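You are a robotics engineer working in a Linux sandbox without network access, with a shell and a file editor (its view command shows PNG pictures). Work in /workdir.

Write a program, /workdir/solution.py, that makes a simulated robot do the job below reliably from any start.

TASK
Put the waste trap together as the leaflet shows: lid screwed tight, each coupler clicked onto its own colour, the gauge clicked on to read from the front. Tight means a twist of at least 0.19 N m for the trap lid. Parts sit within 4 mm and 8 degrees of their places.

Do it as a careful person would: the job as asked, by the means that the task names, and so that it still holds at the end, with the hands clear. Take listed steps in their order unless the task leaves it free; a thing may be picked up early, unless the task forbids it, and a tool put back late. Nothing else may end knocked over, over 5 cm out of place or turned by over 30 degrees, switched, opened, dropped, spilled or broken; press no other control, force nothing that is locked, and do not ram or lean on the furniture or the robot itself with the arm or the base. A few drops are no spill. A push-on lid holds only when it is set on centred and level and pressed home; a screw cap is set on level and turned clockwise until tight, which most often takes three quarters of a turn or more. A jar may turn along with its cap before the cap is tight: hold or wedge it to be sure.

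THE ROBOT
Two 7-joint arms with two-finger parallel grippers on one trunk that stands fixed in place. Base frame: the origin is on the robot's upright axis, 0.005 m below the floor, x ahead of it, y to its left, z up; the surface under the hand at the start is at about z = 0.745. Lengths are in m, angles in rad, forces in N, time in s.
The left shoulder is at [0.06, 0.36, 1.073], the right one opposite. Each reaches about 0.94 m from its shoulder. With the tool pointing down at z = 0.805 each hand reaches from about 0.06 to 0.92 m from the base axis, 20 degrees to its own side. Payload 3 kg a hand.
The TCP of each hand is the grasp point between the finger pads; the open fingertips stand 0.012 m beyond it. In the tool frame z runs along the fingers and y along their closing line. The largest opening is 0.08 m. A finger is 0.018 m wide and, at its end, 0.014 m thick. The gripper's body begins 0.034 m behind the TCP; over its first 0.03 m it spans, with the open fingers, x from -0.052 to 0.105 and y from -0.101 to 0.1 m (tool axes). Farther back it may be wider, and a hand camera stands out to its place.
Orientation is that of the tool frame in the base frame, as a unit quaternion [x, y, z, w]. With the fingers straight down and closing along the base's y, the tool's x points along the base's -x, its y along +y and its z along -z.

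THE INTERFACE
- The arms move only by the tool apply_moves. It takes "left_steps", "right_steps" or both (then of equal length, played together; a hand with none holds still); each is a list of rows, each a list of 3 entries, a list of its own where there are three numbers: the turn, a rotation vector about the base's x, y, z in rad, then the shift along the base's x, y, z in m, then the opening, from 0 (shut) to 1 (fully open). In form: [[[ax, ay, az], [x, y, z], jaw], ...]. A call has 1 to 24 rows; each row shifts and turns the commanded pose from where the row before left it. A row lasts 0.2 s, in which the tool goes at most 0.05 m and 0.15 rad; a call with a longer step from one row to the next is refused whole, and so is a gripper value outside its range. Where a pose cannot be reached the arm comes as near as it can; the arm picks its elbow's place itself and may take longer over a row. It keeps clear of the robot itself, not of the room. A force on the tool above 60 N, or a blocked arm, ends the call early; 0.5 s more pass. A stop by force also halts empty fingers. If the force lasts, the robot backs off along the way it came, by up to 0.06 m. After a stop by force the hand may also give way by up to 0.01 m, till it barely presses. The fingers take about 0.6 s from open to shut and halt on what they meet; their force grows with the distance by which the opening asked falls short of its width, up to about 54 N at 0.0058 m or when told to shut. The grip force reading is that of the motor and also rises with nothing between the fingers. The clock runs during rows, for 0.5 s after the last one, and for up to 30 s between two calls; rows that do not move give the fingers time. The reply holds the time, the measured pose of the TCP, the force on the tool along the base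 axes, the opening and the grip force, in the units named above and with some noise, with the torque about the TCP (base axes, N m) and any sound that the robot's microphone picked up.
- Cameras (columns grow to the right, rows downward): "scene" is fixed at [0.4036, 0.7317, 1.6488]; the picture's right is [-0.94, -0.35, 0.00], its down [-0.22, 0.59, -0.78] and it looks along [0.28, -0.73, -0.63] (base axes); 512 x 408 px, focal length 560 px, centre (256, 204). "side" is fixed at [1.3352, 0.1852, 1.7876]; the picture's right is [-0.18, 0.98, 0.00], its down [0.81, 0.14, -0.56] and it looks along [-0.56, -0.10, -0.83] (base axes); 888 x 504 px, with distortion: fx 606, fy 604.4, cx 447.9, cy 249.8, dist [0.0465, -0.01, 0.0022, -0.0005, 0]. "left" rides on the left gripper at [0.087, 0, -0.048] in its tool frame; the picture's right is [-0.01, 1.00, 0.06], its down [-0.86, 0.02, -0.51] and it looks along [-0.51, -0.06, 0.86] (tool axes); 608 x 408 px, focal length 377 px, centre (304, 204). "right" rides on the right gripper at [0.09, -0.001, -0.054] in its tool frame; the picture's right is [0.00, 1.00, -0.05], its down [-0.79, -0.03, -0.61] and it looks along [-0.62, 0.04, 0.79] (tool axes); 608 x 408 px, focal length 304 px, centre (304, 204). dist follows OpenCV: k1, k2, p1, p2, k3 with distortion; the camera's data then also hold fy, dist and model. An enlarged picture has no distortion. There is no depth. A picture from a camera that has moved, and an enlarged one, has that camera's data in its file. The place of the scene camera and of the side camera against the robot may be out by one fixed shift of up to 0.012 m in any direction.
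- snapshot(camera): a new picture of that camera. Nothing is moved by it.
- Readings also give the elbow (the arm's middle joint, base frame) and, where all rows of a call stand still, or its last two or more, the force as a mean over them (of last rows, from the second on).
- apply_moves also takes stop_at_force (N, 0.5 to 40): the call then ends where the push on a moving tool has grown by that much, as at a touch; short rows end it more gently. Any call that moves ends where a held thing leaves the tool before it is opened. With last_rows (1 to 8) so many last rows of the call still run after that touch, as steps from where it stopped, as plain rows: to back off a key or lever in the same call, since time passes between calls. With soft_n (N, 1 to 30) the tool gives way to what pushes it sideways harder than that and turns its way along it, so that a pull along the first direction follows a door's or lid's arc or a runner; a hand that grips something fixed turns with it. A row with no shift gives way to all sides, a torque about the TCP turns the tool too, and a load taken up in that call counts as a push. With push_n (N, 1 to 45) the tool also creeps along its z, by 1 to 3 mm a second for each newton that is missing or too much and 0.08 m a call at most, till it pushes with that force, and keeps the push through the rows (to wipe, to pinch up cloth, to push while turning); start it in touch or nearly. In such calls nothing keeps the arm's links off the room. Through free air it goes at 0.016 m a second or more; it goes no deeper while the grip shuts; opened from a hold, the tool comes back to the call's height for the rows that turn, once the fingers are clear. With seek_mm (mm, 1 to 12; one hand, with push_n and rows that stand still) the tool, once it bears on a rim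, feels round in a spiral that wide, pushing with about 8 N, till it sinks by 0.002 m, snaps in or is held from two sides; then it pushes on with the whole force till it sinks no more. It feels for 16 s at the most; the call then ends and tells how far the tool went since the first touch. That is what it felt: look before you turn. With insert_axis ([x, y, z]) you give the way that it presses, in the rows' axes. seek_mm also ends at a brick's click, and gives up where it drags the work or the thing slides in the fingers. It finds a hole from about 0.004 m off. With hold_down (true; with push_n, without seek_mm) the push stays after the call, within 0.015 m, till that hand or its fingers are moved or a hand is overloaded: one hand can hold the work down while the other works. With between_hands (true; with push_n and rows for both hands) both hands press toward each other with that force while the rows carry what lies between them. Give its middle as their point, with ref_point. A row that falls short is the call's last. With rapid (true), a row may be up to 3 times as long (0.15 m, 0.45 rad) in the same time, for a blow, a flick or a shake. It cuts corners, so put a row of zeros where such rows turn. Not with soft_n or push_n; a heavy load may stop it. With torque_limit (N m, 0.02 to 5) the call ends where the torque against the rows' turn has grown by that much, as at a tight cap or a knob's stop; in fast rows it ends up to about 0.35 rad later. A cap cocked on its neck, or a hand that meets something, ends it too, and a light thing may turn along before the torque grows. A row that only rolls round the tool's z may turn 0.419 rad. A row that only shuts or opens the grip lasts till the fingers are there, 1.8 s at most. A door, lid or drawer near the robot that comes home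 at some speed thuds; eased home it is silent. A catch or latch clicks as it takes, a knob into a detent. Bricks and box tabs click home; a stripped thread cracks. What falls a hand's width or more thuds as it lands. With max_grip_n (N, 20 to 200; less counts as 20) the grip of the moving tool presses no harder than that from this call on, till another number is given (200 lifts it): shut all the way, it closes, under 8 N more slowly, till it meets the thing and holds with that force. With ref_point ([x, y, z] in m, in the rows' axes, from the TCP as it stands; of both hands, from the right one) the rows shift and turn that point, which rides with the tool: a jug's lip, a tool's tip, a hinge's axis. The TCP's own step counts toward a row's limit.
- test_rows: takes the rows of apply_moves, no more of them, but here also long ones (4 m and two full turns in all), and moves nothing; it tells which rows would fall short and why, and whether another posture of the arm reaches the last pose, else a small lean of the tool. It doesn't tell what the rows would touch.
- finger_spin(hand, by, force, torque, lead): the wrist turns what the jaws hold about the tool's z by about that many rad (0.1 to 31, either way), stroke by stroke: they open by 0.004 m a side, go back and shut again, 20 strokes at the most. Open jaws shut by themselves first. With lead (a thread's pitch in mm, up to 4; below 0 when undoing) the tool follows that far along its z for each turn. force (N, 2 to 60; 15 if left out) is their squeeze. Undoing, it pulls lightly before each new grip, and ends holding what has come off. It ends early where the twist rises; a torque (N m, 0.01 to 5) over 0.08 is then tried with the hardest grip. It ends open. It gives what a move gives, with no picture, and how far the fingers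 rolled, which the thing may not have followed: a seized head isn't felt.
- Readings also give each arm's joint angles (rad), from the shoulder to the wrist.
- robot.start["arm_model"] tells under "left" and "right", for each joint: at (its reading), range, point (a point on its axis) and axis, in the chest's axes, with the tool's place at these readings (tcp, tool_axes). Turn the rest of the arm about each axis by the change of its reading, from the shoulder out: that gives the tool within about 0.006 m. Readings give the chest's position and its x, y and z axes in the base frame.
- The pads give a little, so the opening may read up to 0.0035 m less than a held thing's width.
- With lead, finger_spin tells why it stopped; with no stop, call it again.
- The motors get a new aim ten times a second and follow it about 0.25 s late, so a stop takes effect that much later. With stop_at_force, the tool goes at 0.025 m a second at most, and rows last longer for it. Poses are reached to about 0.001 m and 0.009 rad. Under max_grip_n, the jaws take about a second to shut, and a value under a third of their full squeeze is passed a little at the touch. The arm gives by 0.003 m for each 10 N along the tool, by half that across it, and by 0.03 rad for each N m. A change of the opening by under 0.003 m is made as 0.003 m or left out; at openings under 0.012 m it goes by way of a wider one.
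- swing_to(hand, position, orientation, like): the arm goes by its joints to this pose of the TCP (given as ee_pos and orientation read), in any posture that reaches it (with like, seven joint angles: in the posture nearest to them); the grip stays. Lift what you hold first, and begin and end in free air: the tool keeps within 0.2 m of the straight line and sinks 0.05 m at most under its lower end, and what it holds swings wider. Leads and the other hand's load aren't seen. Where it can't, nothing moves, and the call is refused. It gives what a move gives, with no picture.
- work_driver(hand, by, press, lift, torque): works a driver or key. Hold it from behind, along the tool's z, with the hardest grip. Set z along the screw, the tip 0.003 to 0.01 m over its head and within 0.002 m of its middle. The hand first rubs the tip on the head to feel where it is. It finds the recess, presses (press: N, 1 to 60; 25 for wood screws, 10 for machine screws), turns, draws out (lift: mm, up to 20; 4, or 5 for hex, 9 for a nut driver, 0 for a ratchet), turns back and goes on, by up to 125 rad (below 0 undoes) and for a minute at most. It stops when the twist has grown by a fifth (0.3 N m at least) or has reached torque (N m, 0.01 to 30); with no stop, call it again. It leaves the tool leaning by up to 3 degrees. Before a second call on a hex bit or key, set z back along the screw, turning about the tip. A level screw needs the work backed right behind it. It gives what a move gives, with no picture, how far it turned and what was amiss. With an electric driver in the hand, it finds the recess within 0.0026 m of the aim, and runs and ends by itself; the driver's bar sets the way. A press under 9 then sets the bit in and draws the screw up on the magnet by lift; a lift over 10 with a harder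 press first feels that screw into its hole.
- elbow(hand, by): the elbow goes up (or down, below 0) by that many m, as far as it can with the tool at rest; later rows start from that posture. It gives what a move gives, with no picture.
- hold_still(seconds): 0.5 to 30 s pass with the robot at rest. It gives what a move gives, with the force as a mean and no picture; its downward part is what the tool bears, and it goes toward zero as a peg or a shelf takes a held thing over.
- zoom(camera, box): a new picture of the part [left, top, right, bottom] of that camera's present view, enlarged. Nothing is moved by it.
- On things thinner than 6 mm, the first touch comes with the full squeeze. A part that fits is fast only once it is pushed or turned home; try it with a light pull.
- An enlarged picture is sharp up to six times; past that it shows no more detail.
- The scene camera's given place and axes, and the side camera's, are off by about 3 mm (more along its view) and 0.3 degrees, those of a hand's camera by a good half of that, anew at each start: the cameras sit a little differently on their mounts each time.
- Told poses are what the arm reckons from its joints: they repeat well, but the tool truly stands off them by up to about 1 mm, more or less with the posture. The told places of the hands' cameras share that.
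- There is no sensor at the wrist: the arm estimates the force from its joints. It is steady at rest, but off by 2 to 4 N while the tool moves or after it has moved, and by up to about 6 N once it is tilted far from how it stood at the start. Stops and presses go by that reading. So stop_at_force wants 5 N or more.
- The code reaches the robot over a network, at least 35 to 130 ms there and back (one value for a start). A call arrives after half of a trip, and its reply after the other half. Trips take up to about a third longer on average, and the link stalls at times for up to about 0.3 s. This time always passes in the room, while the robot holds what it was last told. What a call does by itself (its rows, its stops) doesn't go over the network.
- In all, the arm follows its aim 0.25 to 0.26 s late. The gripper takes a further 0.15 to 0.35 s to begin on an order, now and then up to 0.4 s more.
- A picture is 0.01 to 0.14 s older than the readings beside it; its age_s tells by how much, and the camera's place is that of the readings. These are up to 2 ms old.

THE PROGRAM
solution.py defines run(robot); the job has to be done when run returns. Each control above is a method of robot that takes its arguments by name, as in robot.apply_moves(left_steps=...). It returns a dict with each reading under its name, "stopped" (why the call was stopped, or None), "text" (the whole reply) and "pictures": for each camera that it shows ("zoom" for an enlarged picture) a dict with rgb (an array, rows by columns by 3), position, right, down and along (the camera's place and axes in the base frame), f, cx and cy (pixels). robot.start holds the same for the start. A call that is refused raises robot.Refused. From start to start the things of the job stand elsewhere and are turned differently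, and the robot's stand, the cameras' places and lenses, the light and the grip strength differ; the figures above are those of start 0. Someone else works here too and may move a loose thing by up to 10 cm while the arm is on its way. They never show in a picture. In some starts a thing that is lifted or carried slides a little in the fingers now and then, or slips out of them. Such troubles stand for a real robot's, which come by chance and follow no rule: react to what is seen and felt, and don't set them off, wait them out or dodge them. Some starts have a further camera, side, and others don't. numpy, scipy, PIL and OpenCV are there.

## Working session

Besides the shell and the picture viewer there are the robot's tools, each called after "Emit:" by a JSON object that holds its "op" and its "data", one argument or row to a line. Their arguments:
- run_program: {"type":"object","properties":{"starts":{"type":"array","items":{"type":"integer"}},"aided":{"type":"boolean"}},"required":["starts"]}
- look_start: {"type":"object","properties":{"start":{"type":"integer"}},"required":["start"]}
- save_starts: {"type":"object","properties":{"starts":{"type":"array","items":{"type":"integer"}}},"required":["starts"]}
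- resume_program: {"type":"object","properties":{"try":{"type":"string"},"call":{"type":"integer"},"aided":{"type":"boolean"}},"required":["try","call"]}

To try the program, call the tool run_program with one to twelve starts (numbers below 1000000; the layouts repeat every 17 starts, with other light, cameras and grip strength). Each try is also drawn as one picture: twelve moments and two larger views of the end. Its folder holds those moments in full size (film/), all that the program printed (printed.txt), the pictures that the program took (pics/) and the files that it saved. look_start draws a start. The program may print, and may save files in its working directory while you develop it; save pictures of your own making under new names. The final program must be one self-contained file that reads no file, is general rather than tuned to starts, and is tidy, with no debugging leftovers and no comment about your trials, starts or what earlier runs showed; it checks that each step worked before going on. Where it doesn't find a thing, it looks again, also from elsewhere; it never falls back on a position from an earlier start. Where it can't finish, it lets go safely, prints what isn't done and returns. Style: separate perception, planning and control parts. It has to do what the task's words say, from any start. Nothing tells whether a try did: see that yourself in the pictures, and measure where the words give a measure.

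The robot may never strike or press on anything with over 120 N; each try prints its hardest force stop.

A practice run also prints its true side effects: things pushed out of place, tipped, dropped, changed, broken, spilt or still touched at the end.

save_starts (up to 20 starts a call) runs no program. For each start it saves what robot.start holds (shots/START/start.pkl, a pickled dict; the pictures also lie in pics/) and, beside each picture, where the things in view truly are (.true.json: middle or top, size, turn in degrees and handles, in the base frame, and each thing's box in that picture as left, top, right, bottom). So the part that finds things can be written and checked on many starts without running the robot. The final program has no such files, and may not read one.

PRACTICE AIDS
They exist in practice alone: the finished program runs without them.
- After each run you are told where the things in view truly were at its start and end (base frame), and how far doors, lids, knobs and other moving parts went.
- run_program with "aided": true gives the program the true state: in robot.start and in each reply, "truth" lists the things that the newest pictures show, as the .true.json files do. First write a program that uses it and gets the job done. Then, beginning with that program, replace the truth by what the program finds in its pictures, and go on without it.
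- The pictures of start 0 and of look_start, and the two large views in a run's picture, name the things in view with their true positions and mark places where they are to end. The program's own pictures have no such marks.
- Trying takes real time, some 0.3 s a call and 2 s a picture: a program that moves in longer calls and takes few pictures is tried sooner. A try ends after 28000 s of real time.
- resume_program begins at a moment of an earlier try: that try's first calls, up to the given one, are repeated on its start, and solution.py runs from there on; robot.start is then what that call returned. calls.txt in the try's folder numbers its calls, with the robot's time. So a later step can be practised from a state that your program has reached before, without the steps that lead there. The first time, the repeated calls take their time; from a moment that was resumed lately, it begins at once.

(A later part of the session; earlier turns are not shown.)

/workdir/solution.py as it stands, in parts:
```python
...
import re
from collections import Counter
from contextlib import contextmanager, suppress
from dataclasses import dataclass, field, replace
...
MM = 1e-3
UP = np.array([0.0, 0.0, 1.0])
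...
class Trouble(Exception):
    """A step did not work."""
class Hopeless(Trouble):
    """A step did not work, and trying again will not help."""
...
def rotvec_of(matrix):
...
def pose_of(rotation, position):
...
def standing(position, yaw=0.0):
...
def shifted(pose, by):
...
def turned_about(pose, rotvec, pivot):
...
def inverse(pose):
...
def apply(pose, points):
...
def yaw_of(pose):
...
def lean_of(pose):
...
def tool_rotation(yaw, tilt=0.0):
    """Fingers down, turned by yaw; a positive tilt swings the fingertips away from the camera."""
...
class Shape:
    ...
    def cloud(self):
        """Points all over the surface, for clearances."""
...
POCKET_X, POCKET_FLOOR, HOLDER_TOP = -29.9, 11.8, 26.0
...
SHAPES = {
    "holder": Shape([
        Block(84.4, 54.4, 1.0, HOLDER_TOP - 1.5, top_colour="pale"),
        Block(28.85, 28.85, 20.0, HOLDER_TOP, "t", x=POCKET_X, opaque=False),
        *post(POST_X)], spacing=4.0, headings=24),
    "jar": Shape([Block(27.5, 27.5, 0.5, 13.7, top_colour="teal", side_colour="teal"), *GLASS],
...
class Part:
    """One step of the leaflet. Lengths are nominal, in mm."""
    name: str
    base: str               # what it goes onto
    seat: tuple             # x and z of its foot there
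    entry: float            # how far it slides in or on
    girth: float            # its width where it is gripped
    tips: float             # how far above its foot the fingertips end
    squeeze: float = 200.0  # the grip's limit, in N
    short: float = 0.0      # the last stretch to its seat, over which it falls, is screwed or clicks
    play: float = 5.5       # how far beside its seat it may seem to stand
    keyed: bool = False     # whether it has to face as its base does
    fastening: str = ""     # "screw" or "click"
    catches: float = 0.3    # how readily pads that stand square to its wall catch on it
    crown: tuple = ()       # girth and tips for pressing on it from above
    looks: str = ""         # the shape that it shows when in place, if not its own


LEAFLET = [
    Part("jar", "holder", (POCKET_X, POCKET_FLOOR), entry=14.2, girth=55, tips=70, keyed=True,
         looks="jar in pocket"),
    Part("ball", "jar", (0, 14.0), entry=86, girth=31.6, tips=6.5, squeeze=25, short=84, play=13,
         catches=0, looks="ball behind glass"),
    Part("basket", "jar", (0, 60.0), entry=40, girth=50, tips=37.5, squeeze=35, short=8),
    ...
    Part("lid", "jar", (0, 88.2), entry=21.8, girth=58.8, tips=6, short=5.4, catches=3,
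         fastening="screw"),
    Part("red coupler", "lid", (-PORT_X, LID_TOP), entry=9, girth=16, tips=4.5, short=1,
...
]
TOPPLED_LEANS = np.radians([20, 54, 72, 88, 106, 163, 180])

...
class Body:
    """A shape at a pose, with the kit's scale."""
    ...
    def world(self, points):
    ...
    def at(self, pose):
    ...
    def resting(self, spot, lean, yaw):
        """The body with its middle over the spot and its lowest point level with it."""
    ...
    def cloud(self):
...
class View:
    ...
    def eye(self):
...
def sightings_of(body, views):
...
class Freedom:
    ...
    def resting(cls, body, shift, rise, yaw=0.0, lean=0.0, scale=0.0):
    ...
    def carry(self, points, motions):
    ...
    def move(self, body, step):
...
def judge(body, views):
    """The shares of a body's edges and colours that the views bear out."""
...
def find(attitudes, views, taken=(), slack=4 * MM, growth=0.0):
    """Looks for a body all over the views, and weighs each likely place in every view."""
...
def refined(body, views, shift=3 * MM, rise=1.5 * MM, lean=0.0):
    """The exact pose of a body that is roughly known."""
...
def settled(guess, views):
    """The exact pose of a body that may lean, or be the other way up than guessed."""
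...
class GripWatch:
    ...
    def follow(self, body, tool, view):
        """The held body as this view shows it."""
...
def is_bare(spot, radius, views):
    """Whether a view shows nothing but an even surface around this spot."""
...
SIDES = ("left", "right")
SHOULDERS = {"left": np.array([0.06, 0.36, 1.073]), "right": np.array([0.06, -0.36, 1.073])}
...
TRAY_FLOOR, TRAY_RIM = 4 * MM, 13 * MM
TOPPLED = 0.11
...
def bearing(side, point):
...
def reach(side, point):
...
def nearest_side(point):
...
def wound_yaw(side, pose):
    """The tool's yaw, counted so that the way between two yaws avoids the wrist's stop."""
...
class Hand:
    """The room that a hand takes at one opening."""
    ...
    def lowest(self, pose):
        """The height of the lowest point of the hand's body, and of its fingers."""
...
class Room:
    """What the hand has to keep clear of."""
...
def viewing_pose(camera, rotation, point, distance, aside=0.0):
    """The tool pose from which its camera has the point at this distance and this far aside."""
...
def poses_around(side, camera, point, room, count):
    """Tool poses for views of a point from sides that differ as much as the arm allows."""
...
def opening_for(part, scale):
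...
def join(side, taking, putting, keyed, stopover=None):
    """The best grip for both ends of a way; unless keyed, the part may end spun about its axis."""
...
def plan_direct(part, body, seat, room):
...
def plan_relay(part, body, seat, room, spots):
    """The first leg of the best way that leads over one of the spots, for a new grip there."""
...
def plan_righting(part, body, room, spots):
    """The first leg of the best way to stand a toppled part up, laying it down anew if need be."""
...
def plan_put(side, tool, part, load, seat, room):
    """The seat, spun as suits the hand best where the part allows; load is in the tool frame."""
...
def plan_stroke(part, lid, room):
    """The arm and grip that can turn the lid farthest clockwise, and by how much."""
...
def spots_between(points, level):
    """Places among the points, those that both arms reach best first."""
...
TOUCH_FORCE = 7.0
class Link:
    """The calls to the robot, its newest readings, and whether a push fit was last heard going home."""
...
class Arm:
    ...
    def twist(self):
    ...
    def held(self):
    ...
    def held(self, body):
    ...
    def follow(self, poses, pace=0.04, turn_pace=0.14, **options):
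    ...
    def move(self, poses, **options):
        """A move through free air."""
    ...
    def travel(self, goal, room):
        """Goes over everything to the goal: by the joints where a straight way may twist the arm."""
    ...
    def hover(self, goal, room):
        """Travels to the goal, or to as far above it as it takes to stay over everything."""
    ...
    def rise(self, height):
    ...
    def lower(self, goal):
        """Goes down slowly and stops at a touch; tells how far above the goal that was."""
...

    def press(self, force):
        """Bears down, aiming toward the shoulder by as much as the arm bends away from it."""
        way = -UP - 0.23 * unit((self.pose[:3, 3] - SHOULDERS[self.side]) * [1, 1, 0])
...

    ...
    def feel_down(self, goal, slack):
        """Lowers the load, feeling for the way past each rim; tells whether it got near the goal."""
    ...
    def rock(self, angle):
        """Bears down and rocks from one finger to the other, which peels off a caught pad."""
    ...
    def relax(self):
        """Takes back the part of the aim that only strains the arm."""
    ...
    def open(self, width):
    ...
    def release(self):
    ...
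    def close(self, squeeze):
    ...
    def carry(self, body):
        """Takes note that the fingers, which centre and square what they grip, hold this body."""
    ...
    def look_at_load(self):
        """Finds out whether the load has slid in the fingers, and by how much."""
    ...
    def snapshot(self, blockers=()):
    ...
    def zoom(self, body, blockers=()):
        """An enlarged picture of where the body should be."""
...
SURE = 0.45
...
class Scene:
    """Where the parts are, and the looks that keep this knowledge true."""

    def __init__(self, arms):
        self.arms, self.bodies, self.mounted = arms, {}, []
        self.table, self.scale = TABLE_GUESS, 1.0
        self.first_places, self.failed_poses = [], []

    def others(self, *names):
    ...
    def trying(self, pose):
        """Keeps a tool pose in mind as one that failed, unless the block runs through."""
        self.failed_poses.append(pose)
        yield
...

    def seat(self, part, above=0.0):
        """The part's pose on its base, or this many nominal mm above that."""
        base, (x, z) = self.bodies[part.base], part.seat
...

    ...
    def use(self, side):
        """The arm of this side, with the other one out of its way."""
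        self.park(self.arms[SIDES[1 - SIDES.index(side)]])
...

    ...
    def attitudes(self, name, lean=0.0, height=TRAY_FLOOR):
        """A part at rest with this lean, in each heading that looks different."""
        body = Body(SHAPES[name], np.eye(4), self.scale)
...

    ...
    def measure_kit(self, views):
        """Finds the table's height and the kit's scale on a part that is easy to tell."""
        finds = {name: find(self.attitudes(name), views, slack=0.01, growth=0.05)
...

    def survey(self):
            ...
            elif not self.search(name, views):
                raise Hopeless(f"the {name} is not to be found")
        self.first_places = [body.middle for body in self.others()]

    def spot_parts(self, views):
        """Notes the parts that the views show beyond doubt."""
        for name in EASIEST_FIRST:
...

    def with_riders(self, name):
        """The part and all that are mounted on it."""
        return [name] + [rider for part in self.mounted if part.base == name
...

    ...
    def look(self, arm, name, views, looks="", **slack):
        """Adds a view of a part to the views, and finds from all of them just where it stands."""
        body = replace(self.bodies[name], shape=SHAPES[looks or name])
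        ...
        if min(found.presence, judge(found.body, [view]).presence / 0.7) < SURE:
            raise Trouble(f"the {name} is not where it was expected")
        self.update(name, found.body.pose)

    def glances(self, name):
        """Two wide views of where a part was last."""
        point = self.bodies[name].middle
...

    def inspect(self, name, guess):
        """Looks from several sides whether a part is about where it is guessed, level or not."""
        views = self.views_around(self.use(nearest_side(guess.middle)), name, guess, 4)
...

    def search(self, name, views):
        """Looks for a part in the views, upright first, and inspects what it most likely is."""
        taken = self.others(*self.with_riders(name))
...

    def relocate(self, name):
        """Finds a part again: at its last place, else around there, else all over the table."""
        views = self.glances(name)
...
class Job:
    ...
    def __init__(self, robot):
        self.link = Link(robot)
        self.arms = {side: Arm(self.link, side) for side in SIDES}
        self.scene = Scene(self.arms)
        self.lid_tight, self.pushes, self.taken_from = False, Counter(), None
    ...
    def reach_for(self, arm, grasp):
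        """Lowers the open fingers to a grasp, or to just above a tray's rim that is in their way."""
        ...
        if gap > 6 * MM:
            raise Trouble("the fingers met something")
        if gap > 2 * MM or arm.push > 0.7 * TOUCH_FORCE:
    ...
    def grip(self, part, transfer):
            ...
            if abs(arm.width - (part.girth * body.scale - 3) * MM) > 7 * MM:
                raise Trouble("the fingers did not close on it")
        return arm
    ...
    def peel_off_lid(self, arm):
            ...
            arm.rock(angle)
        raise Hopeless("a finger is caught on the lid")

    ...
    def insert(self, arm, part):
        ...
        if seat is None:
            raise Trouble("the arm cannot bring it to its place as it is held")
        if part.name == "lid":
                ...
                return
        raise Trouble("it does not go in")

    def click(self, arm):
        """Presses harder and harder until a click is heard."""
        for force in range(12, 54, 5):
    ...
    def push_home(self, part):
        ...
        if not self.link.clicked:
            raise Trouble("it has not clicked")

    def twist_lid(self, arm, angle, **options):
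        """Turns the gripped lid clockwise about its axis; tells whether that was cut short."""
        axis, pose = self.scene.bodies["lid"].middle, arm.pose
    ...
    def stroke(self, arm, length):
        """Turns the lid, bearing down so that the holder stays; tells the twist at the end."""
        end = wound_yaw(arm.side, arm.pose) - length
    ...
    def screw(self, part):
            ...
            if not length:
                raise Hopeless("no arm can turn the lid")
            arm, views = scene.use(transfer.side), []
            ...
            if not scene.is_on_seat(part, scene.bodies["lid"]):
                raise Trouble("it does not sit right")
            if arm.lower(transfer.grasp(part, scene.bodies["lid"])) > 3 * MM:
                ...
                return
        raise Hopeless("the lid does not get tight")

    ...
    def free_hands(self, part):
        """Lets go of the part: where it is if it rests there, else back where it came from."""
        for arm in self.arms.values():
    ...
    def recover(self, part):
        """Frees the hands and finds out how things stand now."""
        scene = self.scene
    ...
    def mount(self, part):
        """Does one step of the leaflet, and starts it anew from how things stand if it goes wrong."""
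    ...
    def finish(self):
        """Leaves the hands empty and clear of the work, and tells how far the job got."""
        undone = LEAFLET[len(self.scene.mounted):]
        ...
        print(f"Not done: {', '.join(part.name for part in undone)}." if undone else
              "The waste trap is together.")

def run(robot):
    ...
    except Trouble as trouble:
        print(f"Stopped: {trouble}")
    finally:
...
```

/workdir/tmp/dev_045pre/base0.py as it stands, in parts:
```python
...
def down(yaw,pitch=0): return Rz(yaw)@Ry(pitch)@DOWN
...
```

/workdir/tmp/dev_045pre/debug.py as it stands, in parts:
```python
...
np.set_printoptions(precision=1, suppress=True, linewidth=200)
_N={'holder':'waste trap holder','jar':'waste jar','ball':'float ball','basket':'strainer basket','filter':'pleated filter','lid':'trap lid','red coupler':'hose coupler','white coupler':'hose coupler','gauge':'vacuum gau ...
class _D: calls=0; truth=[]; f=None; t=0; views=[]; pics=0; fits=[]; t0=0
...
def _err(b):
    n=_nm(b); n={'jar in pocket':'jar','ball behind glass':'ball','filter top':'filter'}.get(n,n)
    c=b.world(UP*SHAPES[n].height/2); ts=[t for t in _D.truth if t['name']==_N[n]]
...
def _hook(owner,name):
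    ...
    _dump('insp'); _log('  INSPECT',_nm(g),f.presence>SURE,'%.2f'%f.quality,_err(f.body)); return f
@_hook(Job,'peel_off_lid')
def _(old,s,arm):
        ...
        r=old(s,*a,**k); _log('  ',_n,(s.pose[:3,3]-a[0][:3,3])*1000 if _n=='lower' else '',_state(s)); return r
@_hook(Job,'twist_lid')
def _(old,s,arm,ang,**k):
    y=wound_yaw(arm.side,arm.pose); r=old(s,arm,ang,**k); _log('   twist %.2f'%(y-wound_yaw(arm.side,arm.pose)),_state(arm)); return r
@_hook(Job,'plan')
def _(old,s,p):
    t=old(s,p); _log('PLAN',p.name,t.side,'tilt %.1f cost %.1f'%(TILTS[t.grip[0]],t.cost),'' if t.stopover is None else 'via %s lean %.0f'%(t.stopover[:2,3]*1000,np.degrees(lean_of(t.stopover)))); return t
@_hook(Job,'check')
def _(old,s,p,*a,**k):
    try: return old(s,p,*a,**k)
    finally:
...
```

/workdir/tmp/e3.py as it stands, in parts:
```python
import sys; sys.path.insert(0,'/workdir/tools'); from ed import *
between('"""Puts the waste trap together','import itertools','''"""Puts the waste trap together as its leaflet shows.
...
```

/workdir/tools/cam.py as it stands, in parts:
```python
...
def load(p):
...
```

```bash
cd /workdir; cat > dev/p7_job.py <<'E'
# ======================================================================================
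# The job: keeping track of the parts
# ======================================================================================

TABLE_GUESS = 0.74
OVERVIEW_HEIGHT = 1.1
OVERVIEWS = [(0.54, (0.16, 0.48)), (0.66, (0.03, 0.33, 0.6)), (0.45, (0.1, 0.42))]
EASIEST_FIRST = ("filter", "lid", "ball", "jar", "gauge", "basket", "holder",
                 "red coupler", "white coupler")
SEATED = 4 * MM


class Scene:
    """Where the parts are, and the looks that keep this knowledge true."""

    def __init__(self, arms):
        self.arms, self.bodies, self.mounted = arms, {}, []
        self.table, self.scale = TABLE_GUESS, 1.0
        self.first_places, self.failed_poses = [], []

    def others(self, *names):
        return [body for name, body in self.bodies.items() if name not in names]

    def room(self, *names):
        """The room without these parts."""
        return Room(self.others(*names), self.table, self.failed_poses)

    @contextmanager
    def trying(self, pose):
        """Keeps a tool pose in mind as one that failed, unless the block runs through."""
        self.failed_poses.append(pose)
        yield
        self.failed_poses.pop()

    def seat(self, part, above=0.0):
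        """The part's pose on its base, or this many nominal mm above that."""
        base, (x, z) = self.bodies[part.base], part.seat
        return standing(base.world(np.array([x, 0, z + above]) * MM), yaw_of(base.pose))

    def is_on_seat(self, part, body):
        """Whether the body stands on the part's seat as it should, fastened or not."""
        off = inverse(self.seat(part)) @ body.pose
        loose = part.short * MM if part.fastening else 0.0
        return (np.linalg.norm(off[:2, 3]) < part.play * MM and abs(off[2, 3]) < SEATED + loose
                and lean_of(off) < 0.14 and not (part.keyed and abs(yaw_of(off)) > 0.12))

    def with_riders(self, name):
        """The part and all that are mounted on it."""
        return [name] + [rider for part in self.mounted if part.base == name
                         for rider in self.with_riders(part.name)]

    def update(self, name, pose):
        """Notes a part's new pose, which its riders follow. The holder stays on the table."""
        if name == "holder":
            pose = shifted(pose, UP * (self.table - pose[2, 3]))
        change = pose @ np.linalg.inv(self.bodies[name].pose)
        for each in self.with_riders(name):
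            self.bodies[each] = self.bodies[each].at(change @ self.bodies[each].pose)

    def park(self, arm):
        home = pose_of(tool_rotation(0.0), [0.5, 1.4 * SHOULDERS[arm.side][1], OVERVIEW_HEIGHT])
        if np.linalg.norm(arm.pose[:3, 3] - home[:3, 3]) > 0.06:
            arm.travel(home, self.room())

    def use(self, side):
        """The arm of this side, with the other one out of its way."""
        self.park(self.arms[SIDES[1 - SIDES.index(side)]])
        return self.arms[side]

    def overviews(self, x, ys):
        """Wide views from high above these places and their mirror images."""
        views = []
        for side in SIDES:
            arm = self.use(side)
            for y in np.copysign(ys, SHOULDERS[side][1]):
                arm.travel(pose_of(tool_rotation(0.0), [x, y, OVERVIEW_HEIGHT]), self.room())
                views.append(arm.snapshot())
        return views

    def glances(self, name):
        """Two wide views of where a part was last."""
        point = self.bodies[name].middle
        arm, views = self.use(nearest_side(point)), []
        for aside in (0.09, -0.09):
            rotation = tool_rotation(bearing(arm.side, point))
            arm.hover(viewing_pose(arm.camera, rotation, point, 0.36, aside), self.room())
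            views.append(arm.snapshot(self.others(name)))
        return views

    def close_view(self, arm, name, body):
        blockers = [] if body.shape is SHAPES["filter top"] else self.others(name)
        return arm.zoom(body, blockers + ([arm.held] if arm.load else []))

    def views_around(self, arm, name, body, count):
        views = []
        for pose in poses_around(arm.side, arm.camera, body.middle, self.room(), count):
            arm.travel(shifted(pose, UP * max(0.0, self.table + 0.15 - pose[2, 3])), self.room())
            views.append(self.close_view(arm, name, replace(body, scale=1.3 * body.scale)))
        return views

    def attitudes(self, name, lean=0.0, height=TRAY_FLOOR):
        """A part at rest with this lean, in each heading that looks different."""
        body = Body(SHAPES[name], np.eye(4), self.scale)
        spot = UP * (self.table + height + {"holder": -4, "ball": 4}.get(name, 0) * MM)
        count = 24 if np.sin(lean) > 0.01 else body.shape.headings
        span = np.pi / 2 if name == "jar" and not lean else 2 * np.pi
        yaws = -np.pi / 2 + span * ((np.arange(count) + 0.5) / count - 0.5)
        return [body.resting(spot, lean, yaw) for yaw in yaws]

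    def calibrate(self, side, name):
        """Calibrates a hand's camera on a part."""
        arm, body = self.use(side), self.bodies[name]
        found = calibrate(body, self.views_around(arm, name, body, 6), arm.mount)
        arm.mount.calibrated = found.quality > SURE
        if not arm.mount.calibrated:
            arm.mount.error = np.eye(4)
        return found

    def measure_kit(self, views):
        """Finds the table's height and the kit's scale on a part that is easy to tell."""
        finds = {name: find(self.attitudes(name), views, slack=0.01, growth=0.05)
                 for name in ("filter", "lid", "gauge")}
        for name in sorted(finds, key=lambda name: finds[name].quality < 1.4 * SURE):
            if finds[name].quality > SURE:
                self.bodies[name] = finds[name].body
                found = self.calibrate(nearest_side(finds[name].body.middle), name)
                if found.quality > SURE:
                    self.bodies[name] = found.body
                    self.table, self.scale = found.body.pose[2, 3] - TRAY_FLOOR, found.body.scale
                    return True
                del self.bodies[name]
        return False

    def spot_parts(self, views):
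        """Notes the parts that the views show beyond doubt."""
        for name in EASIEST_FIRST:
            if name not in self.bodies:
                found = find(self.attitudes(name), views, self.others())
                if found.quality > 1.15 * SURE:
                    self.bodies[name] = found.body

    def survey(self):
        """Finds all parts, from more viewpoints if need be, and calibrates both cameras."""
        views = []
        for viewpoints in OVERVIEWS:
            if len(self.bodies) < len(EASIEST_FIRST):
                views += self.overviews(*viewpoints)
                if self.bodies or self.measure_kit(views):
                    self.spot_parts(views)
        for side, arm in self.arms.items():
            marks = self.bodies.keys() & {"filter", "lid", "gauge", "red coupler"}
            for name in sorted(marks, key=lambda name: reach(side, self.bodies[name].middle)):
                if not arm.mount.calibrated:
                    self.calibrate(side, name)
        for name in EASIEST_FIRST:
            if name in self.bodies:
                self.update(name, refined(self.bodies[name], views).body.pose)
            elif not self.search(name, views):
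                raise Hopeless(f"the {name} is not to be found")
        self.first_places = [body.middle for body in self.others()]

    def look(self, arm, name, views, looks="", **slack):
        """Adds a view of a part to the views, and finds from all of them just where it stands."""
        body = replace(self.bodies[name], shape=SHAPES[looks or name])
        view = self.close_view(arm, name, body)
        if views and not sightings_of(body, [view]):
            return
        views.append(view)
        found = refined(body, views, **slack)
        if found.presence < SURE or judge(found.body, [view]).presence < 0.7 * SURE:
            raise Trouble(f"the {name} is not where it was expected")
        self.update(name, found.body.pose)

    def inspect(self, name, guess):
        """Looks from several sides whether a part is about where it is guessed, level or not."""
        views = self.views_around(self.use(nearest_side(guess.middle)), name, guess, 4)
        found = settled(guess, views)
        if len(views) < 2 or found.presence < SURE:
            return False
        self.bodies.setdefault(name, found.body)
        self.update(name, found.body.pose)
        return True

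    def search(self, name, views):
        """Looks for a part in the views, upright first, and inspects what it most likely is."""
        taken = self.others(*self.with_riders(name))
        for view in views:
            view.blockers[1:] = taken
        rounds = [[(0.0, TRAY_FLOOR)]]
        if name != "holder":
            leans = [0.0] if name == "ball" else RESTING_LEANS
            rounds += [[(lean, height) for lean in leans]
                       for height in (TRAY_FLOOR / 2, HOLDER_TOP * MM * self.scale)]
        for rests in rounds:
            finds = [find(self.attitudes(name, *rest), views, taken) for rest in rests]
            finds.sort(key=lambda each: 0.02 * lean_of(each.body.pose) - each.quality)
            for found in finds[:3]:
                if found.quality > 0.8 * SURE and self.inspect(name, found.body):
                    return True
        return False

    def relocate(self, name):
        """Finds a part again: at its last place, else around there, else all over the table."""
        views = self.glances(name)
        found = refined(self.bodies[name], views)
        if found.quality > 0.8 * SURE:
            if self.inspect(name, found.body):
                return
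            views = self.glances(name)
        if self.search(name, views):
            return
        if not any(self.search(name, self.overviews(*viewpoints)) for viewpoints in OVERVIEWS):
            raise Hopeless(f"the {name} is not to be found")

    def free_spots(self, name):
        """Bare places among the parts where this one can be put down."""
        views, room, spots = self.overviews(*OVERVIEWS[0]), self.room(name), []
        radius = self.bodies[name].shape.radius * self.scale
        places = spots_between(self.first_places, self.table + TRAY_FLOOR)
        for margin, spot in itertools.product((0.05, 0.025), places):
            apart = all(np.linalg.norm(spot - other) > 0.05 for other in spots)
            roomy = room.tree.query(spot[:2])[0] > radius + margin
            if apart and roomy and is_bare(spot, radius + 0.008, views):
                spots.append(spot)
        return sorted(spots, key=farthest_reach)[:10]


# ======================================================================================
# The job: handling and fastening one part
# ======================================================================================

THREAD_PITCH = 2.7 * MM
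HOLD_DOWN = 18.0
TIGHT = 0.3
CLICK_FORCES = range(12, 54, 5)


class Step:
    """One step of the leaflet: a part is brought to its seat, fastened and checked."""
    ATTEMPTS = 12

    def __init__(self, scene, part):
        self.scene, self.part, self.name = scene, part, part.name
        self.taken_from = None

    @property
    def body(self):
        return self.scene.bodies[self.name]

    @property
    def is_fast(self):
        return False

    def fasten_as_held(self, arm):
        """Fastens the part with the grip that brought it, where that can be done."""

    def fasten(self):
        """Fastens the part that stands loose on its seat."""

    def clear_fingers(self, arm):
        """Makes sure that the opened fingers are free of the part."""

    def plan(self):
        """The next transfer: to stand the part up, to bring it to a stopover, or to its seat."""
        scene, part = self.scene, self.part
        seat, room = scene.seat(part, part.short), scene.room(self.name)
        if lean_of(self.body.pose) > TOPPLED:
            transfer = plan_righting(part, self.body, room, scene.free_spots(self.name))
        else:
            transfer = plan_direct(part, self.body, seat, room)
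            if transfer.cost > 1.2:
                relay = plan_relay(part, self.body, seat, room, scene.free_spots(self.name))
                transfer = relay if relay.cost + 0.5 < transfer.cost else transfer
        if np.isinf(transfer.cost):
            raise Hopeless(f"no arm can bring the {self.name} to its place")
        return transfer

    def grip(self, part, transfer):
        """Grips the part and gives the arm, or None if a close look calls for a new plan."""
        scene, body, views = self.scene, self.body, []
        arm, planned = scene.use(transfer.side), transfer.grasp(part, body)
        with scene.trying(planned):
            arm.open(opening_for(part, body.scale))
            arm.hover(planned @ standing([0, 0.045, -0.08]), scene.room())
            scene.look(arm, self.name, views)
            grasp = transfer.grasp(part, self.body)
            if np.linalg.norm(rotvec_of(grasp[:3, :3] @ planned[:3, :3].T)) > 0.12:
                return None
            over_top = body.cloud[:, 2].max() + 0.01 - Hand(arm.width).lowest(grasp)[1]
            arm.travel(shifted(grasp, UP * over_top), scene.room())
            scene.look(arm, self.name, views)
            arm.reach_for(transfer.grasp(part, self.body))
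            scene.look(arm, self.name, views)
            arm.close(part.squeeze)
            if abs(arm.width - (part.girth * body.scale - 3) * MM) > 7 * MM:
                raise Trouble("the fingers did not close on it")
        return arm

    def let_go(self, arm):
        if arm.load:
            fall = arm.held.pose[2, 3] - self.scene.table - TRAY_FLOOR if arm.slipped else 0.0
            self.scene.bodies[self.name] = arm.held.at(shifted(arm.held.pose, -UP * fall))
        arm.release()
        if not arm.slipped:
            self.clear_fingers(arm)
        arm.slipped = False
        arm.rise(0.05)

    def set_down(self, arm, place):
        goal = place @ inverse(arm.load.pose)
        with self.scene.trying(goal):
            above = max(0.03, arm.pose[2, 3] - goal[2, 3])
            arm.travel(shifted(goal, UP * above), self.scene.room())
        with suppress(Trouble):
            arm.look_at_load()
        goal = place @ inverse(arm.load.pose)
        arm.move([shifted(goal, UP * (arm.pose[2, 3] - goal[2, 3]))])
        arm.lower(shifted(goal, -UP * 0.01))
        self.let_go(arm)

    def insert(self, arm):
        """Carries the held part over its base, looks at both, and feels it into place."""
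        def goal(above):
            return scene.seat(part, above) @ offset @ inverse(arm.load.pose)

        scene, part, views = self.scene, self.part, []
        base, seat = "holder" if part.base == "jar" else part.base, scene.seat(part, part.short)
        place = plan_put(arm.side, arm.pose, part, arm.load, seat, scene.room())
        if place is None:
            raise Trouble("the arm cannot bring it to its place as it is held")
        if part.over:
            place = shifted(place, (scene.bodies[part.over].middle - place[:3, 3]) * [0.6, 0.6, 0])
        offset = inverse(seat) @ place
        for aside in (0.05, -0.05):
            pose = goal(part.entry + 40)
            arm.hover(shifted(pose, aside * pose[:3, 1]), scene.room())
            scene.look(arm, base, views)
        for _ in range(2):
            arm.travel(goal(part.entry + 14), scene.room())
            scene.look(arm, base, views)
            arm.look_at_load()
            arm.move([goal(part.entry + 4)], pace=0.01)
            start = arm.pose
            if arm.feel_down(goal(part.short - 4), 7 * MM):
                dragged = (arm.pose - start)[:3, 3] * [1, 1, 0]
                scene.update("holder", shifted(scene.bodies["holder"].pose, dragged))
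                return
        raise Trouble("it does not go in")

    def bring(self):
        """Takes the part to its seat, or to a stopover on the way; tells whether it has arrived."""
        transfer = self.plan()
        arm = self.grip(self.part, transfer)
        if not arm:
            return False
        self.taken_from = self.body.pose
        arm.carry(self.scene.bodies.pop(self.name))
        if transfer.stopover is not None:
            self.set_down(arm, transfer.stopover)
            self.scene.relocate(self.name)
            return False
        self.insert(arm)
        self.fasten_as_held(arm)
        self.let_go(arm)
        if not self.part.fastening:
            self.scene.update(self.name, self.scene.seat(self.part))
        return True

    def check(self):
        """Looks from two sides whether the part sits in its place."""
        scene, part, views = self.scene, self.part, []
        arm = min(scene.arms.values(),
                  key=lambda each: np.linalg.norm(each.pose[:3, 3] - self.body.middle))
        slack = dict(shift=max(3, part.play / 2) * MM, rise=3 * MM)
        scene.look(arm, self.name, views, part.looks, **slack)
        arm.hover(shifted(arm.pose, 0.05 * arm.pose[:3, 1]), scene.room())
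        scene.look(arm, self.name, views, part.looks, **slack)
        off = apply(inverse(scene.seat(part)), self.body.pose[:3, 3])
        if off[2] > SEATED or not scene.is_on_seat(part, self.body):
            raise Trouble("it does not sit right")
        if not part.fastening:
            scene.update(self.name, scene.seat(part) @ standing(off * [0.7, 0.7, 0]))

    def free_hands(self):
        """Lets go of the part: where it is if it rests there, else back where it came from."""
        for arm in self.scene.arms.values():
            if arm.load and not arm.slipped and not self.scene.is_on_seat(self.part, arm.held):
                arm.relax()
                self.set_down(arm, self.taken_from)
            elif arm.jaw == 0:
                self.let_go(arm)

    def recover(self):
        """Frees the hands and finds out how things stand now."""
        scene, part = self.scene, self.part
        self.free_hands()
        scene.relocate("holder")
        seat = scene.seat(part, part.short / 2 if part.fastening else 0.0)[:3, 3]
        seated = Body(SHAPES[part.looks or self.name], standing(seat, yaw_of(self.body.pose)),
                      self.body.scale)
        was_near = np.linalg.norm(self.body.pose[:2, 3] - seat[:2]) < 0.06
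        if not (was_near and scene.inspect(self.name, seated)):
            scene.relocate(self.name)

    def do(self):
        """Does the step, and begins it anew from how things stand if it goes wrong."""
        troubled = False
        for _ in range(self.ATTEMPTS):
            try:
                if troubled:
                    self.recover()
                troubled = False
                if self.is_fast or self.scene.is_on_seat(self.part, self.body) or self.bring():
                    if not self.is_fast:
                        self.fasten()
                    self.check()
                    self.scene.mounted.append(self.part)
                    return
            except Hopeless:
                raise
            except Trouble as trouble:
                print(f"{self.name}: {trouble}")
                troubled = True
        raise Hopeless(f"the {self.name} would not go on")


class ClickStep(Step):
    """The step for a push fit, which is fast once its click has been heard."""

    def __init__(self, scene, part):
        super().__init__(scene, part)
        self.link, self.pushes = scene.arms["left"].link, 0
        self.link.clicked = False

    @property
    def is_fast(self):
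        return self.link.clicked

    def click(self, arm):
        """Presses harder and harder until a click is heard."""
        for force in CLICK_FORCES:
            if not self.is_fast:
                arm.press(force)

    def fasten_as_held(self, arm):
        if arm.pose[2, 2] < -0.73:
            self.click(arm)

    def fasten(self):
        """Clicks the part home with the fingertips on top of it, which needs no friction."""
        self.pushes += 1
        top = replace(self.part, girth=self.part.crown[0], tips=self.part.crown[1])
        transfer = plan_direct(top, self.body, self.body.pose, self.scene.room(self.name))
        if self.pushes > 4 or np.isinf(transfer.cost):
            raise Hopeless(f"the {self.name} does not click")
        arm = self.grip(top, transfer)
        if arm:
            arm.press(TOUCH_FORCE)
            self.click(arm)
            self.let_go(arm)
        if not self.is_fast:
            raise Trouble("it has not clicked")


class ScrewStep(Step):
    """The step for the lid, which is fast once it has borne a firm twist."""

    def __init__(self, scene, part):
        super().__init__(scene, part)
        self.twist = 0.0

    @property
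    def is_fast(self):
        return self.twist > TIGHT

    def clear_fingers(self, arm):
        """Looks whether a finger is caught on the lid's wall, and rocks it free."""
        lid = self.body
        for angle in (0.08, 0.16, -0.16, 0.2, -0.2):
            view = self.scene.close_view(arm, self.name, lid)
            found = refined(lid, [view], shift=5 * MM, lean=0.05)
            aside = abs(apply(inverse(arm.pose), found.body.middle)[1])
            gap = arm.width / 2 - aside - lid.shape.radius * lid.scale
            if found.presence < SURE or gap > 3 * MM:
                return
            arm.rock(angle)
        raise Hopeless("a finger is caught on the lid")

    def turn_lid(self, arm, angle, **options):
        """Turns the gripped lid clockwise about its axis; tells whether that was cut short."""
        axis, start, lead = self.body.middle, arm.pose, THREAD_PITCH / (2 * np.pi)
        poses = [shifted(turned_about(start, -UP * each, axis), -UP * lead * each)
                 for each in np.linspace(0, angle, 2 + int(angle / 0.065))[1:]]
        stopped = arm.follow(poses, **options)
        self.scene.update(self.name, arm.pose @ inverse(start) @ self.body.pose)
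        return stopped

    def stroke(self, arm, length):
        """Turns the lid, bearing down so that the holder stays; tells the twist at the end."""
        end = wound_yaw(arm.side, arm.pose) - length
        for _ in range(12):
            left = wound_yaw(arm.side, arm.pose) - end
            if left < 0.1:
                break
            arm.press(HOLD_DOWN)
            idle = arm.twist
            stopped = self.turn_lid(arm, min(left, 1.4), torque_limit=TIGHT)
            if stopped or arm.twist - idle > TIGHT:
                arm.press(HOLD_DOWN)
                idle = arm.twist if stopped else idle
                for _ in range(6):
                    if arm.twist - idle < 1.7 * TIGHT:
                        self.turn_lid(arm, 0.015)
                if arm.twist - idle > TIGHT:
                    loaded = arm.twist
                    arm.release()
                    return loaded - arm.twist
        return 0.0

    def grip_for_stroke(self):
        """Grips the lid on its seat; gives the arm, and how far it can turn with that grip."""
        scene, part, views = self.scene, self.part, []
        scene.update(self.name, standing(self.body.pose[:3, 3], yaw_of(self.body.pose)))
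        transfer, length = plan_stroke(part, self.body, scene.room(self.name))
        if not length:
            raise Hopeless("no arm can turn the lid")
        arm, grasp = scene.use(transfer.side), transfer.grasp(part, self.body)
        arm.open(0.08)
        for aside in (0.05, 0.0):
            arm.hover(shifted(grasp, aside * grasp[:3, 1]), scene.room())
            scene.look(arm, self.name, views, rise=3 * MM)
        if not scene.is_on_seat(part, self.body):
            raise Trouble("it does not sit right")
        if arm.lower(transfer.grasp(part, self.body)) > 3 * MM:
            raise Trouble("the fingers met something")
        arm.close(part.squeeze)
        return arm, length

    def fasten(self):
        """Screws the lid on, stroke by stroke."""
        turned = 0.0
        while not self.is_fast:
            if turned > 10 * np.pi:
                raise Hopeless("the lid does not get tight")
            arm, length = self.grip_for_stroke()
            self.twist, turned = self.stroke(arm, length), turned + length
            self.let_go(arm)
        print(f"The lid is tight with {self.twist:.2f} N m.")


# ======================================================================================
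# The job: all steps in the leaflet's order
# ======================================================================================

STEPS = {"": Step, "screw": ScrewStep, "click": ClickStep}


def finish(scene, step):
    """Leaves the hands empty and clear of the work, and tells how far the job got."""
    for _ in range(2):
        with suppress(Trouble):
            step.free_hands()
    for arm in scene.arms.values():
        with suppress(Trouble):
            scene.park(arm)
    undone = ", ".join(part.name for part in LEAFLET if part not in scene.mounted)
    print(f"Not done: {undone}." if undone else "The waste trap is together.")


def run(robot):
    link = Link(robot)
    scene = Scene({side: Arm(link, side) for side in SIDES})
    step = Step(scene, LEAFLET[0])
    try:
        scene.survey()
        for part in LEAFLET:
            step = STEPS[part.fastening](scene, part)
            step.do()
    except Trouble as trouble:
        print(f"Stopped: {trouble}")
    finally:
        finish(scene, step)
E
cat > tmp/e4.py <<'E'
import sys; sys.path.insert(0,'/workdir/tools'); from ed import *
rep("TOPPLED_LEANS = np.radians([20,","RESTING_LEANS = np.radians([0, 20,")
rep('''    keyed: bool = False ''','''    over: str = ""          # a part beside its base that it has to pass over
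    keyed: bool = False ''')
rep('''         fastening="screw"),''','''         over="basket", fastening="screw"),''')
rep('''    def press(self, force):''','''    def reach_for(self, grasp):
        """Lowers the open fingers to a grasp, or to just above a tray's rim in their way."""
        gap = self.lower(grasp)
        if gap > 6 * MM:
            raise Trouble("the fingers met something")
        if gap > 2 * MM or self.push > 0.7 * TOUCH_FORCE:
            self.rise(1.5 * MM)

    def press(self, force):''')
rep("from collections import Counter\n","")
rep('''    def __init__(self, arms):
        self.arms, self.bodies, self.mounted = arms, {}, []
''','''    def __init__(self, link):
        self.link, self.arms = link, {side: Arm(link, side) for side in SIDES}
        self.bodies, self.mounted = {}, []
''')
rep('''    link = Link(robot)
    scene = Scene({side: Arm(link, side) for side in SIDES})
''','''    scene = Scene(Link(robot))
''')
rep('''        self.link, self.pushes = scene.arms["left"].link, 0
        self.link.clicked = False
''','''        self.pushes, scene.link.clicked = 0, False
''')
rep("        return self.link.clicked\n","        return self.scene.link.clicked\n")
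rep("@_hook(Job,'peel_off_lid')","@_hook(ScrewStep,'clear_fingers')")
rep("@_hook(Job,'twist_lid')","@_hook(ScrewStep,'turn_lid')")
rep('''@_hook(Job,'plan')
def _(old,s,p):
    t=old(s,p);''','''@_hook(Step,'plan')
def _(old,s):
    p=s.part; t=old(s);''')
rep('''@_hook(Job,'check')
def _(old,s,p,*a,**k):
    try: return old(s,p,*a,**k)''','''@_hook(Step,'check')
def _(old,s):
    p=s.part
    try: return old(s)''')
E
python3 tmp/e4.py
cat > tools/build.sh <<'E'
#!/bin/bash
cd /workdir; python3 - <<'P'
import glob
open('solution.py','w').write('\n\n\n'.join(open(f).read().strip('\n') for f in sorted(glob.glob('dev/p[0-9]*.py')))+'\n')
P
[ "$1" = final ] || cat dev/debug.py >> solution.py; python3 -c "import ast;ast.parse(open('solution.py').read())"; wc -l solution.py
E
tools/build.sh final; awk 'length>100{print FNR": "$0}' solution.py
cat > tools/lint.py <<'E'
import ast,re,builtins,symtable
src=open('/workdir/solution.py').read(); t=ast.parse(src)
names=set()
for n in ast.walk(t):
    if isinstance(n,(ast.FunctionDef,ast.ClassDef)): names.add(n.name)
    if isinstance(n,ast.alias): names.add(n.asname or n.name)
top=symtable.symtable(src,'s','exec'); G={s.get_name() for s in top.get_symbols() if s.is_assigned() or s.is_imported()}
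for n in sorted(names|G):
    if len(re.findall(r'\b'+n+r'\b',src))<2: print('unused',n)
def walk(tb):
    for s in tb.get_symbols():
        if s.is_global() and s.is_referenced() and s.get_name() not in G and not hasattr(builtins,s.get_name()): print('undefined',tb.get_name(),s.get_name())
    for c in tb.get_children(): walk(c)
walk(top)
for f in ast.walk(t):
    if isinstance(f,ast.FunctionDef):
        st={n.id for n in ast.walk(f) if isinstance(n,ast.Name) and isinstance(n.ctx,ast.Store)}|{a.arg for a in f.args.args}
        ld={n.id for n in ast.walk(f) if isinstance(n,ast.Name) and isinstance(n.ctx,ast.Load)}
        for n in st-ld-{'_','self'}: print('unused local',f.name,n)
E
python3 tools/lint.py
```

```text
2126 solution.py
unused run
unused local outline eye
unused local fasten_as_held arm
unused local clear_fingers arm
```

```bash
cd /workdir; tools/build.sh; cp -r dev tmp/dev_045; df -h /workdir | tail -1
```

```text
2229 solution.py
/dev/vda        252G  7.4G   74G  10% /
```

Emit:
{"op": "run_program", "data": {
  "starts": [123,121],
  "aided": true
}}

```text
start 123: the program ran to its end; ended at 996 s after 449 calls; force stops 0; side effects: trap basket on the floor; picture: runs/045_start123/film.png
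truly, at the start (base frame, m): waste trap holder middle [0.784, 0.148, 0.77], turned -46.0 degrees; waste jar middle [0.744, 0.45, 0.789], turned -78.0 degrees; float ball middle [0.634, 0.328, 0.759], turned -81.0 degrees; strainer basket middle [0.76, 0.347, 0.764], turned -81.0 degrees; pleated filter middle [0.618, 0.431, 0.761], turned -81.0 degrees; trap lid middle [0.817, -0.091, 0.757], turned -81.0 degrees; hose coupler middle [0.695, -0.101, 0.754], turned -81.0 degrees; hose coupler middle [0.704, -0.157, 0.754], turned -81.0 degrees; vacuum gauge middle [0.819, -0.192, 0.754], turned -81.0 degrees; fittings tray middle [0.767, -0.147, 0.741], turned -81.0 degrees; jar tray middle [0.689, 0.389, 0.741], turned -81.0 degrees; blue plug middle [0.887, -0.349, 0.741], turned 92.0 degrees; yellow plug middle [0.909, -0.33, 0.741], turned 93.0 degrees; blue plug middle [0.891, -0.375, 0.741], turned 91.0 degrees; red plug middle [0.932, -0.31, 0.741], turned -67.0 degrees
truly, at the end (base frame, m): waste trap holder middle [0.784, 0.148, 0.77], turned -46.0 degrees; waste jar middle [0.764, 0.169, 0.797], turned -46.0 degrees; float ball middle [0.764, 0.17, 0.777], turned -78.0 degrees; strainer basket middle [0.455, 0.011, 0.02], turned 42.0 degrees; pleated filter middle [0.618, 0.431, 0.761], turned -81.0 degrees; trap lid middle [0.817, -0.091, 0.757], turned -81.0 degrees; hose coupler middle [0.695, -0.101, 0.754], turned -81.0 degrees; hose coupler middle [0.704, -0.157, 0.754], turned -81.0 degrees; vacuum gauge middle [0.819, -0.192, 0.754], turned -81.0 degrees; jar tray middle [0.689, 0.389, 0.741], turned -81.0 degrees
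basket: the basket is not where it was expected
basket: it slipped out of the fingers
basket: it slipped out of the fingers
Stopped: the basket is not to be found
Not done: basket, filter, lid, red coupler, white coupler, gauge.

start 121: the program ran to its end; ended at 1367 s after 655 calls; force stops 0; side effects: trap gauge on the floor; picture: runs/045_start121/film.png
truly, at the start (base frame, m): waste trap holder middle [0.777, 0.228, 0.768], turned -87.0 degrees; waste jar middle [0.768, 0.51, 0.787], turned -79.0 degrees; float ball middle [0.655, 0.388, 0.758], turned -82.0 degrees; strainer basket middle [0.783, 0.406, 0.763], turned -82.0 degrees; pleated filter middle [0.64, 0.492, 0.76], turned -82.0 degrees; trap lid middle [0.84, -0.018, 0.756], turned -82.0 degrees; hose coupler middle [0.716, -0.025, 0.754], turned -82.0 degrees; hose coupler middle [0.723, -0.081, 0.754], turned -82.0 degrees; vacuum gauge middle [0.839, -0.119, 0.754], turned -82.0 degrees; fittings tray middle [0.787, -0.073, 0.741], turned -82.0 degrees; jar tray middle [0.712, 0.449, 0.741], turned -82.0 degrees
truly, at the end (base frame, m): waste trap holder middle [0.771, 0.228, 0.768], turned -86.0 degrees; waste jar middle [0.768, 0.257, 0.794], turned -86.0 degrees; float ball middle [0.772, 0.261, 0.774], turned -75.0 degrees; strainer basket middle [0.767, 0.257, 0.828], turned -87.0 degrees; pleated filter middle [0.767, 0.256, 0.829], turned -111.0 degrees; trap lid middle [0.768, 0.257, 0.848], turned 2.0 degrees; hose coupler middle [0.753, 0.256, 0.872], turned -41.0 degrees; hose coupler middle [0.783, 0.257, 0.872], turned -74.0 degrees; vacuum gauge middle [0.022, -0.361, 0.016], turned 22.0 degrees; jar tray middle [0.712, 0.449, 0.741],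 turned -82.0 degrees
jar: the holder is not where it was expected
The lid is tight with 0.82 N m.
gauge: it slipped out of the fingers
Stopped: the gauge is not to be found
Not done: gauge.
```

```bash
cd /workdir; sed -n '/PLAN basket/,$p' runs/045_start123/log.txt | grep -v "find " | cut -c1-190 | head -50; echo; sed -n '/PLAN gauge/,$p' runs/045_start121/log.txt | grep -v "find " | cut -c1-190 | head -30
```

```text
83 144s PLAN basket left tilt -0.2 cost 0.1 
86 148s   look basket 1 e0.93 c0.72 last0.93 sh1.00 err [-0.8  1.4  0.4]
88 150s TROUBLE the basket is not where it was expected
88 150s   look basket 2 e0.46 c0.36 last0.01 sh0.99 err [ 21.2 -65.6   0.5]
100 170s   INSPECT holder True 0.74 err [-0.5  1.7 -0.6] dy0.3
112 190s   INSPECT basket True 0.90 err [-0.6  0.9 -0.1]
112 190s PLAN basket left tilt -0.2 cost 0.1 
115 196s   look basket 1 e0.92 c0.72 last0.92 sh1.00 err [-1.   1.   0.5]
117 198s   look basket 2 e0.94 c0.86 last0.94 sh0.99 err [-0.9  0.9  0.6]
118 200s    lower [-0.3  1.2 -0.2] F[ 1.7 -0.6  0.2] tw-0.03 w70.4 z789.6 strain[-0.3  1.2 -0.2] q1 0.2
119 200s   look basket 3 e0.93 c0.89 last0.92 sh0.68 err [-1.   1.   0.7]
120 202s    close  F[ 1.7 -0.5  0.2] tw-0.07 w49.0 z789.8 strain[-0.2  1.2 -0. ] q1 0.2
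122 204s    ! ['stopped in row 4 (left hand): the held thing left the tool; the commanded pose is now the measured one']
122 204s TROUBLE it slipped out of the fingers
136 225s   INSPECT holder True 0.73 err [-0.4  1.7 -0.6] dy0.3
148 273s   INSPECT basket False 0.08 err [-159.4  238.4    7.6] lean 54.0/84
157 290s   INSPECT basket True 0.53 err [-0.8  1.4  0.2] lean 84.2/84
165 302s PLAN basket left tilt 0.7 cost 1.3 via [642.3   1.5] lean 7
169 316s   look basket 1 e0.76 c0.24 last0.44 sh1.00 err [-0.6  1.2  0.8] lean 84.2/84
171 318s   look basket 2 e0.80 c0.24 last0.85 sh1.00 err [-0.6  1.1  0.7] lean 84.2/84
172 322s    lower [-0.4 -0.1  0.8] F[-0.2 -0.3  1.2] tw0.11 w70.4 z766.2 strain[-0.4 -0.1  0.8] q1 -0.1
173 322s   look basket 3 e0.79 c0.24 last0.75 sh0.83 err [-0.5  1.1  0.5] lean 84.2/84
174 325s    close  F[-0.3  0.1  0. ] tw0.08 w48.4 z765.7 strain[-0.4 -0.3  0.3] q1 -0.1
178 331s   load q0.38/0.73 basket 74 moved [ 1.2 -0.5  0. ] err [-0.4  2.   0.3] lean 3.4/5
180 335s    lower [ 0.3 -0.2  7.4] F[ 0.  -0.8  1.3] tw0.08 w48.4 z788.8 strain[0. 0. 0.] q1 -0.1
197 360s   INSPECT basket True 0.87 err [0.1 1.7 0. ]
197 360s PLAN basket left tilt -0.2 cost 0.2 
200 368s   look basket 1 e0.88 c0.64 last0.88 sh1.00 err [0.4 2.  0.5]
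202 370s   look basket 2 e0.89 c0.76 last0.90 sh0.97 err [ 0.2  1.8 -0.2]
203 373s    lower [-0.6  0.   0.4] F[ 1.8 -1.2  0.5] tw0.14 w70.4 z785.3 strain[-0.6  0.   0.4] q1 0.2
204 373s   look basket 3 e0.90 c0.81 last0.93 sh0.68 err [ 0.3  1.9 -0. ]
205 375s    close  F[ 1.9 -1.4  1.1] tw0.15 w48.4 z785.3 strain[ 0.1 -0.7  0.4] q1 0.2
207 376s    ! ['stopped in row 4 (left hand): the held thing left the tool; the commanded pose is now the measured one']
207 376s TROUBLE it slipped out of the fingers
208 378s    ! ['heard: thud, thud, thud']
221 398s   INSPECT holder True 0.76 err [-0.5  1.9 -0.3] dy0.3
234 448s   INSPECT basket False 0.05 err [  70.5 -175.4  744.2] lean 54.0/180
242 460s   INSPECT basket False 0.11 err [  86.9 -298.1  742.3] lean 72.0/180
251 474s   INSPECT basket False 0.05 err [ 51.1  47.4 747. ] lean 106.0/180
260 517s   INSPECT basket False 0.04 err [  55.  -158.6  776.1] lean 54.0/180
269 530s   INSPECT basket False 0.13 err [ 53.  112.  763.6] lean 72.0/180
277 541s   INSPECT basket False 0.04 err [ 45.5  49.8 768.2] lean 106.0/180
293 594s   INSPECT basket False 0.16 err [ 256.8 -714.7  745.8] lean 61.1/180
302 607s   INSPECT basket False 0.21 err [ 34.  133.9 736.7] lean 99.9/180
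311 620s   INSPECT basket False 0.10 err [  97.8 -270.8  744.1] lean 72.0/180
312 653s   INSPECT basket False 0.00 err [444.4 745.7 772.7] lean 54.0/180
320 662s   INSPECT basket False 0.04 err [  45.9 -474.2  758.8] lean 88.0/180
328 675s   INSPECT basket False 0.11 err [  79.5 -309.6  767.1] lean 72.0/180
350 740s   INSPECT basket False 0.04 err [ 185.3 -760.6  746.1] lean 106.0/180
359 757s   INSPECT basket False 0.14 err [344.7 769.1 745.2] lean 87.0/180

345 597s PLAN gauge right tilt -0.2 cost 0.4 via [660.  75.] lean 0
348 606s   look gauge 1 e0.99 c0.85 last0.99 sh1.00 err [-0.5  0.5 -0.5] dy-0.5
350 608s   look gauge 2 e1.00 c0.88 last1.00 sh1.00 err [-0.6  0.6 -0.5] dy-0.5
351 612s    lower [ 0.2 -0.6  0.6] F[-0.4 -0.8 -1.8] tw0.13 w61.0 z766.3 strain[ 0.2 -0.6  0.6] q1 0.0
352 612s   look gauge 3 e1.00 c0.90 last1.00 sh0.92 err [-0.6  0.7 -0.6] dy-0.5
353 616s    close  F[-0.5 -0.9 -1.7] tw0.10 w39.8 z766.3 strain[ 0.1 -0.6  0.6] q1 0.0
356 619s   load q0.94/0.97 gauge 113 moved [-0.  0.  0.] err [0.7 0.1 0.3] dy-0.6
358 624s    lower [0.4 1.5 6.1] F[ 0.5  0.3 -1.3] tw0.07 w39.8 z762.6 strain[0. 0. 0.] q1 0.2
374 649s   INSPECT gauge True 0.99 err [-0.3 -0.4 -0.3] dy0.4
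374 649s PLAN gauge left tilt 0.2 cost 0.3 
377 659s   look gauge 1 e0.99 c0.95 last0.99 sh1.00 err [-0.6 -0.2  0.2] dy-0.1
379 661s   look gauge 2 e0.98 c0.93 last0.96 sh1.00 err [-0.7  0.1  0.4] dy0.4
380 665s    lower [-0.3  0.8  0.4] F[ 1.2  1.8 -0.7] tw0.13 w61.0 z762.9 strain[-0.3  0.8  0.4] q1 0.1
381 665s   look gauge 3 e0.97 c0.94 last0.95 sh1.00 err [-0.7  0.   0.3] dy0.4
382 668s    close  F[ 0.8  2.3 -0.6] tw0.12 w40.1 z762.9 strain[-0.4  0.6  0.4] q1 0.1
384 670s    ! ['heard: thud', 'stopped in row 7 (left hand): the held thing left the tool; the commanded pose is now the measured one']
384 670s TROUBLE it slipped out of the fingers
385 671s    ! ['heard: thud, thud']
398 690s   INSPECT holder True 0.73 err [-0.2 -0.9 -0.5] dy0.4
411 713s   INSPECT gauge False 0.08 err [800.7 -97.8 738.8] dy-112.0 lean 0.0/90
420 760s   INSPECT gauge False 0.11 err [ 788.7 -274.   745.6] dy-72.0 lean 20.0/90
429 780s   INSPECT gauge False 0.03 err [ 806.2 -249.7  741.2] dy-71.3 lean 163.0/90
438 797s   INSPECT gauge False 0.12 err [486.7 408.2 732.3] dy-105.2 lean 54.0/90
447 843s   INSPECT gauge False 0.08 err [ 784.  -167.7  765.3] dy137.0 lean 20.0/90
455 858s   INSPECT gauge False 0.09 err [494.3 260.4 752.5] dy-107.5 lean 54.0/90
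464 877s   INSPECT gauge False 0.03 err [ 795.3 -208.3  765.9] dy-61.3 lean 163.0/90
479 901s   INSPECT gauge False 0.12 err [ 845.  -393.1  735.5] dy-112.0 lean 0.0/90
487 945s   INSPECT gauge False 0.08 err [ 731.9 -350.3  741.6] dy-102.9 lean 54.0/90
495 957s   INSPECT gauge False 0.10 err [499.6 221.7 745.3] dy74.8 lean 88.0/90
504 973s   INSPECT gauge False 0.13 err [517.  306.4 735.2] dy-13.8 lean 72.0/90
```

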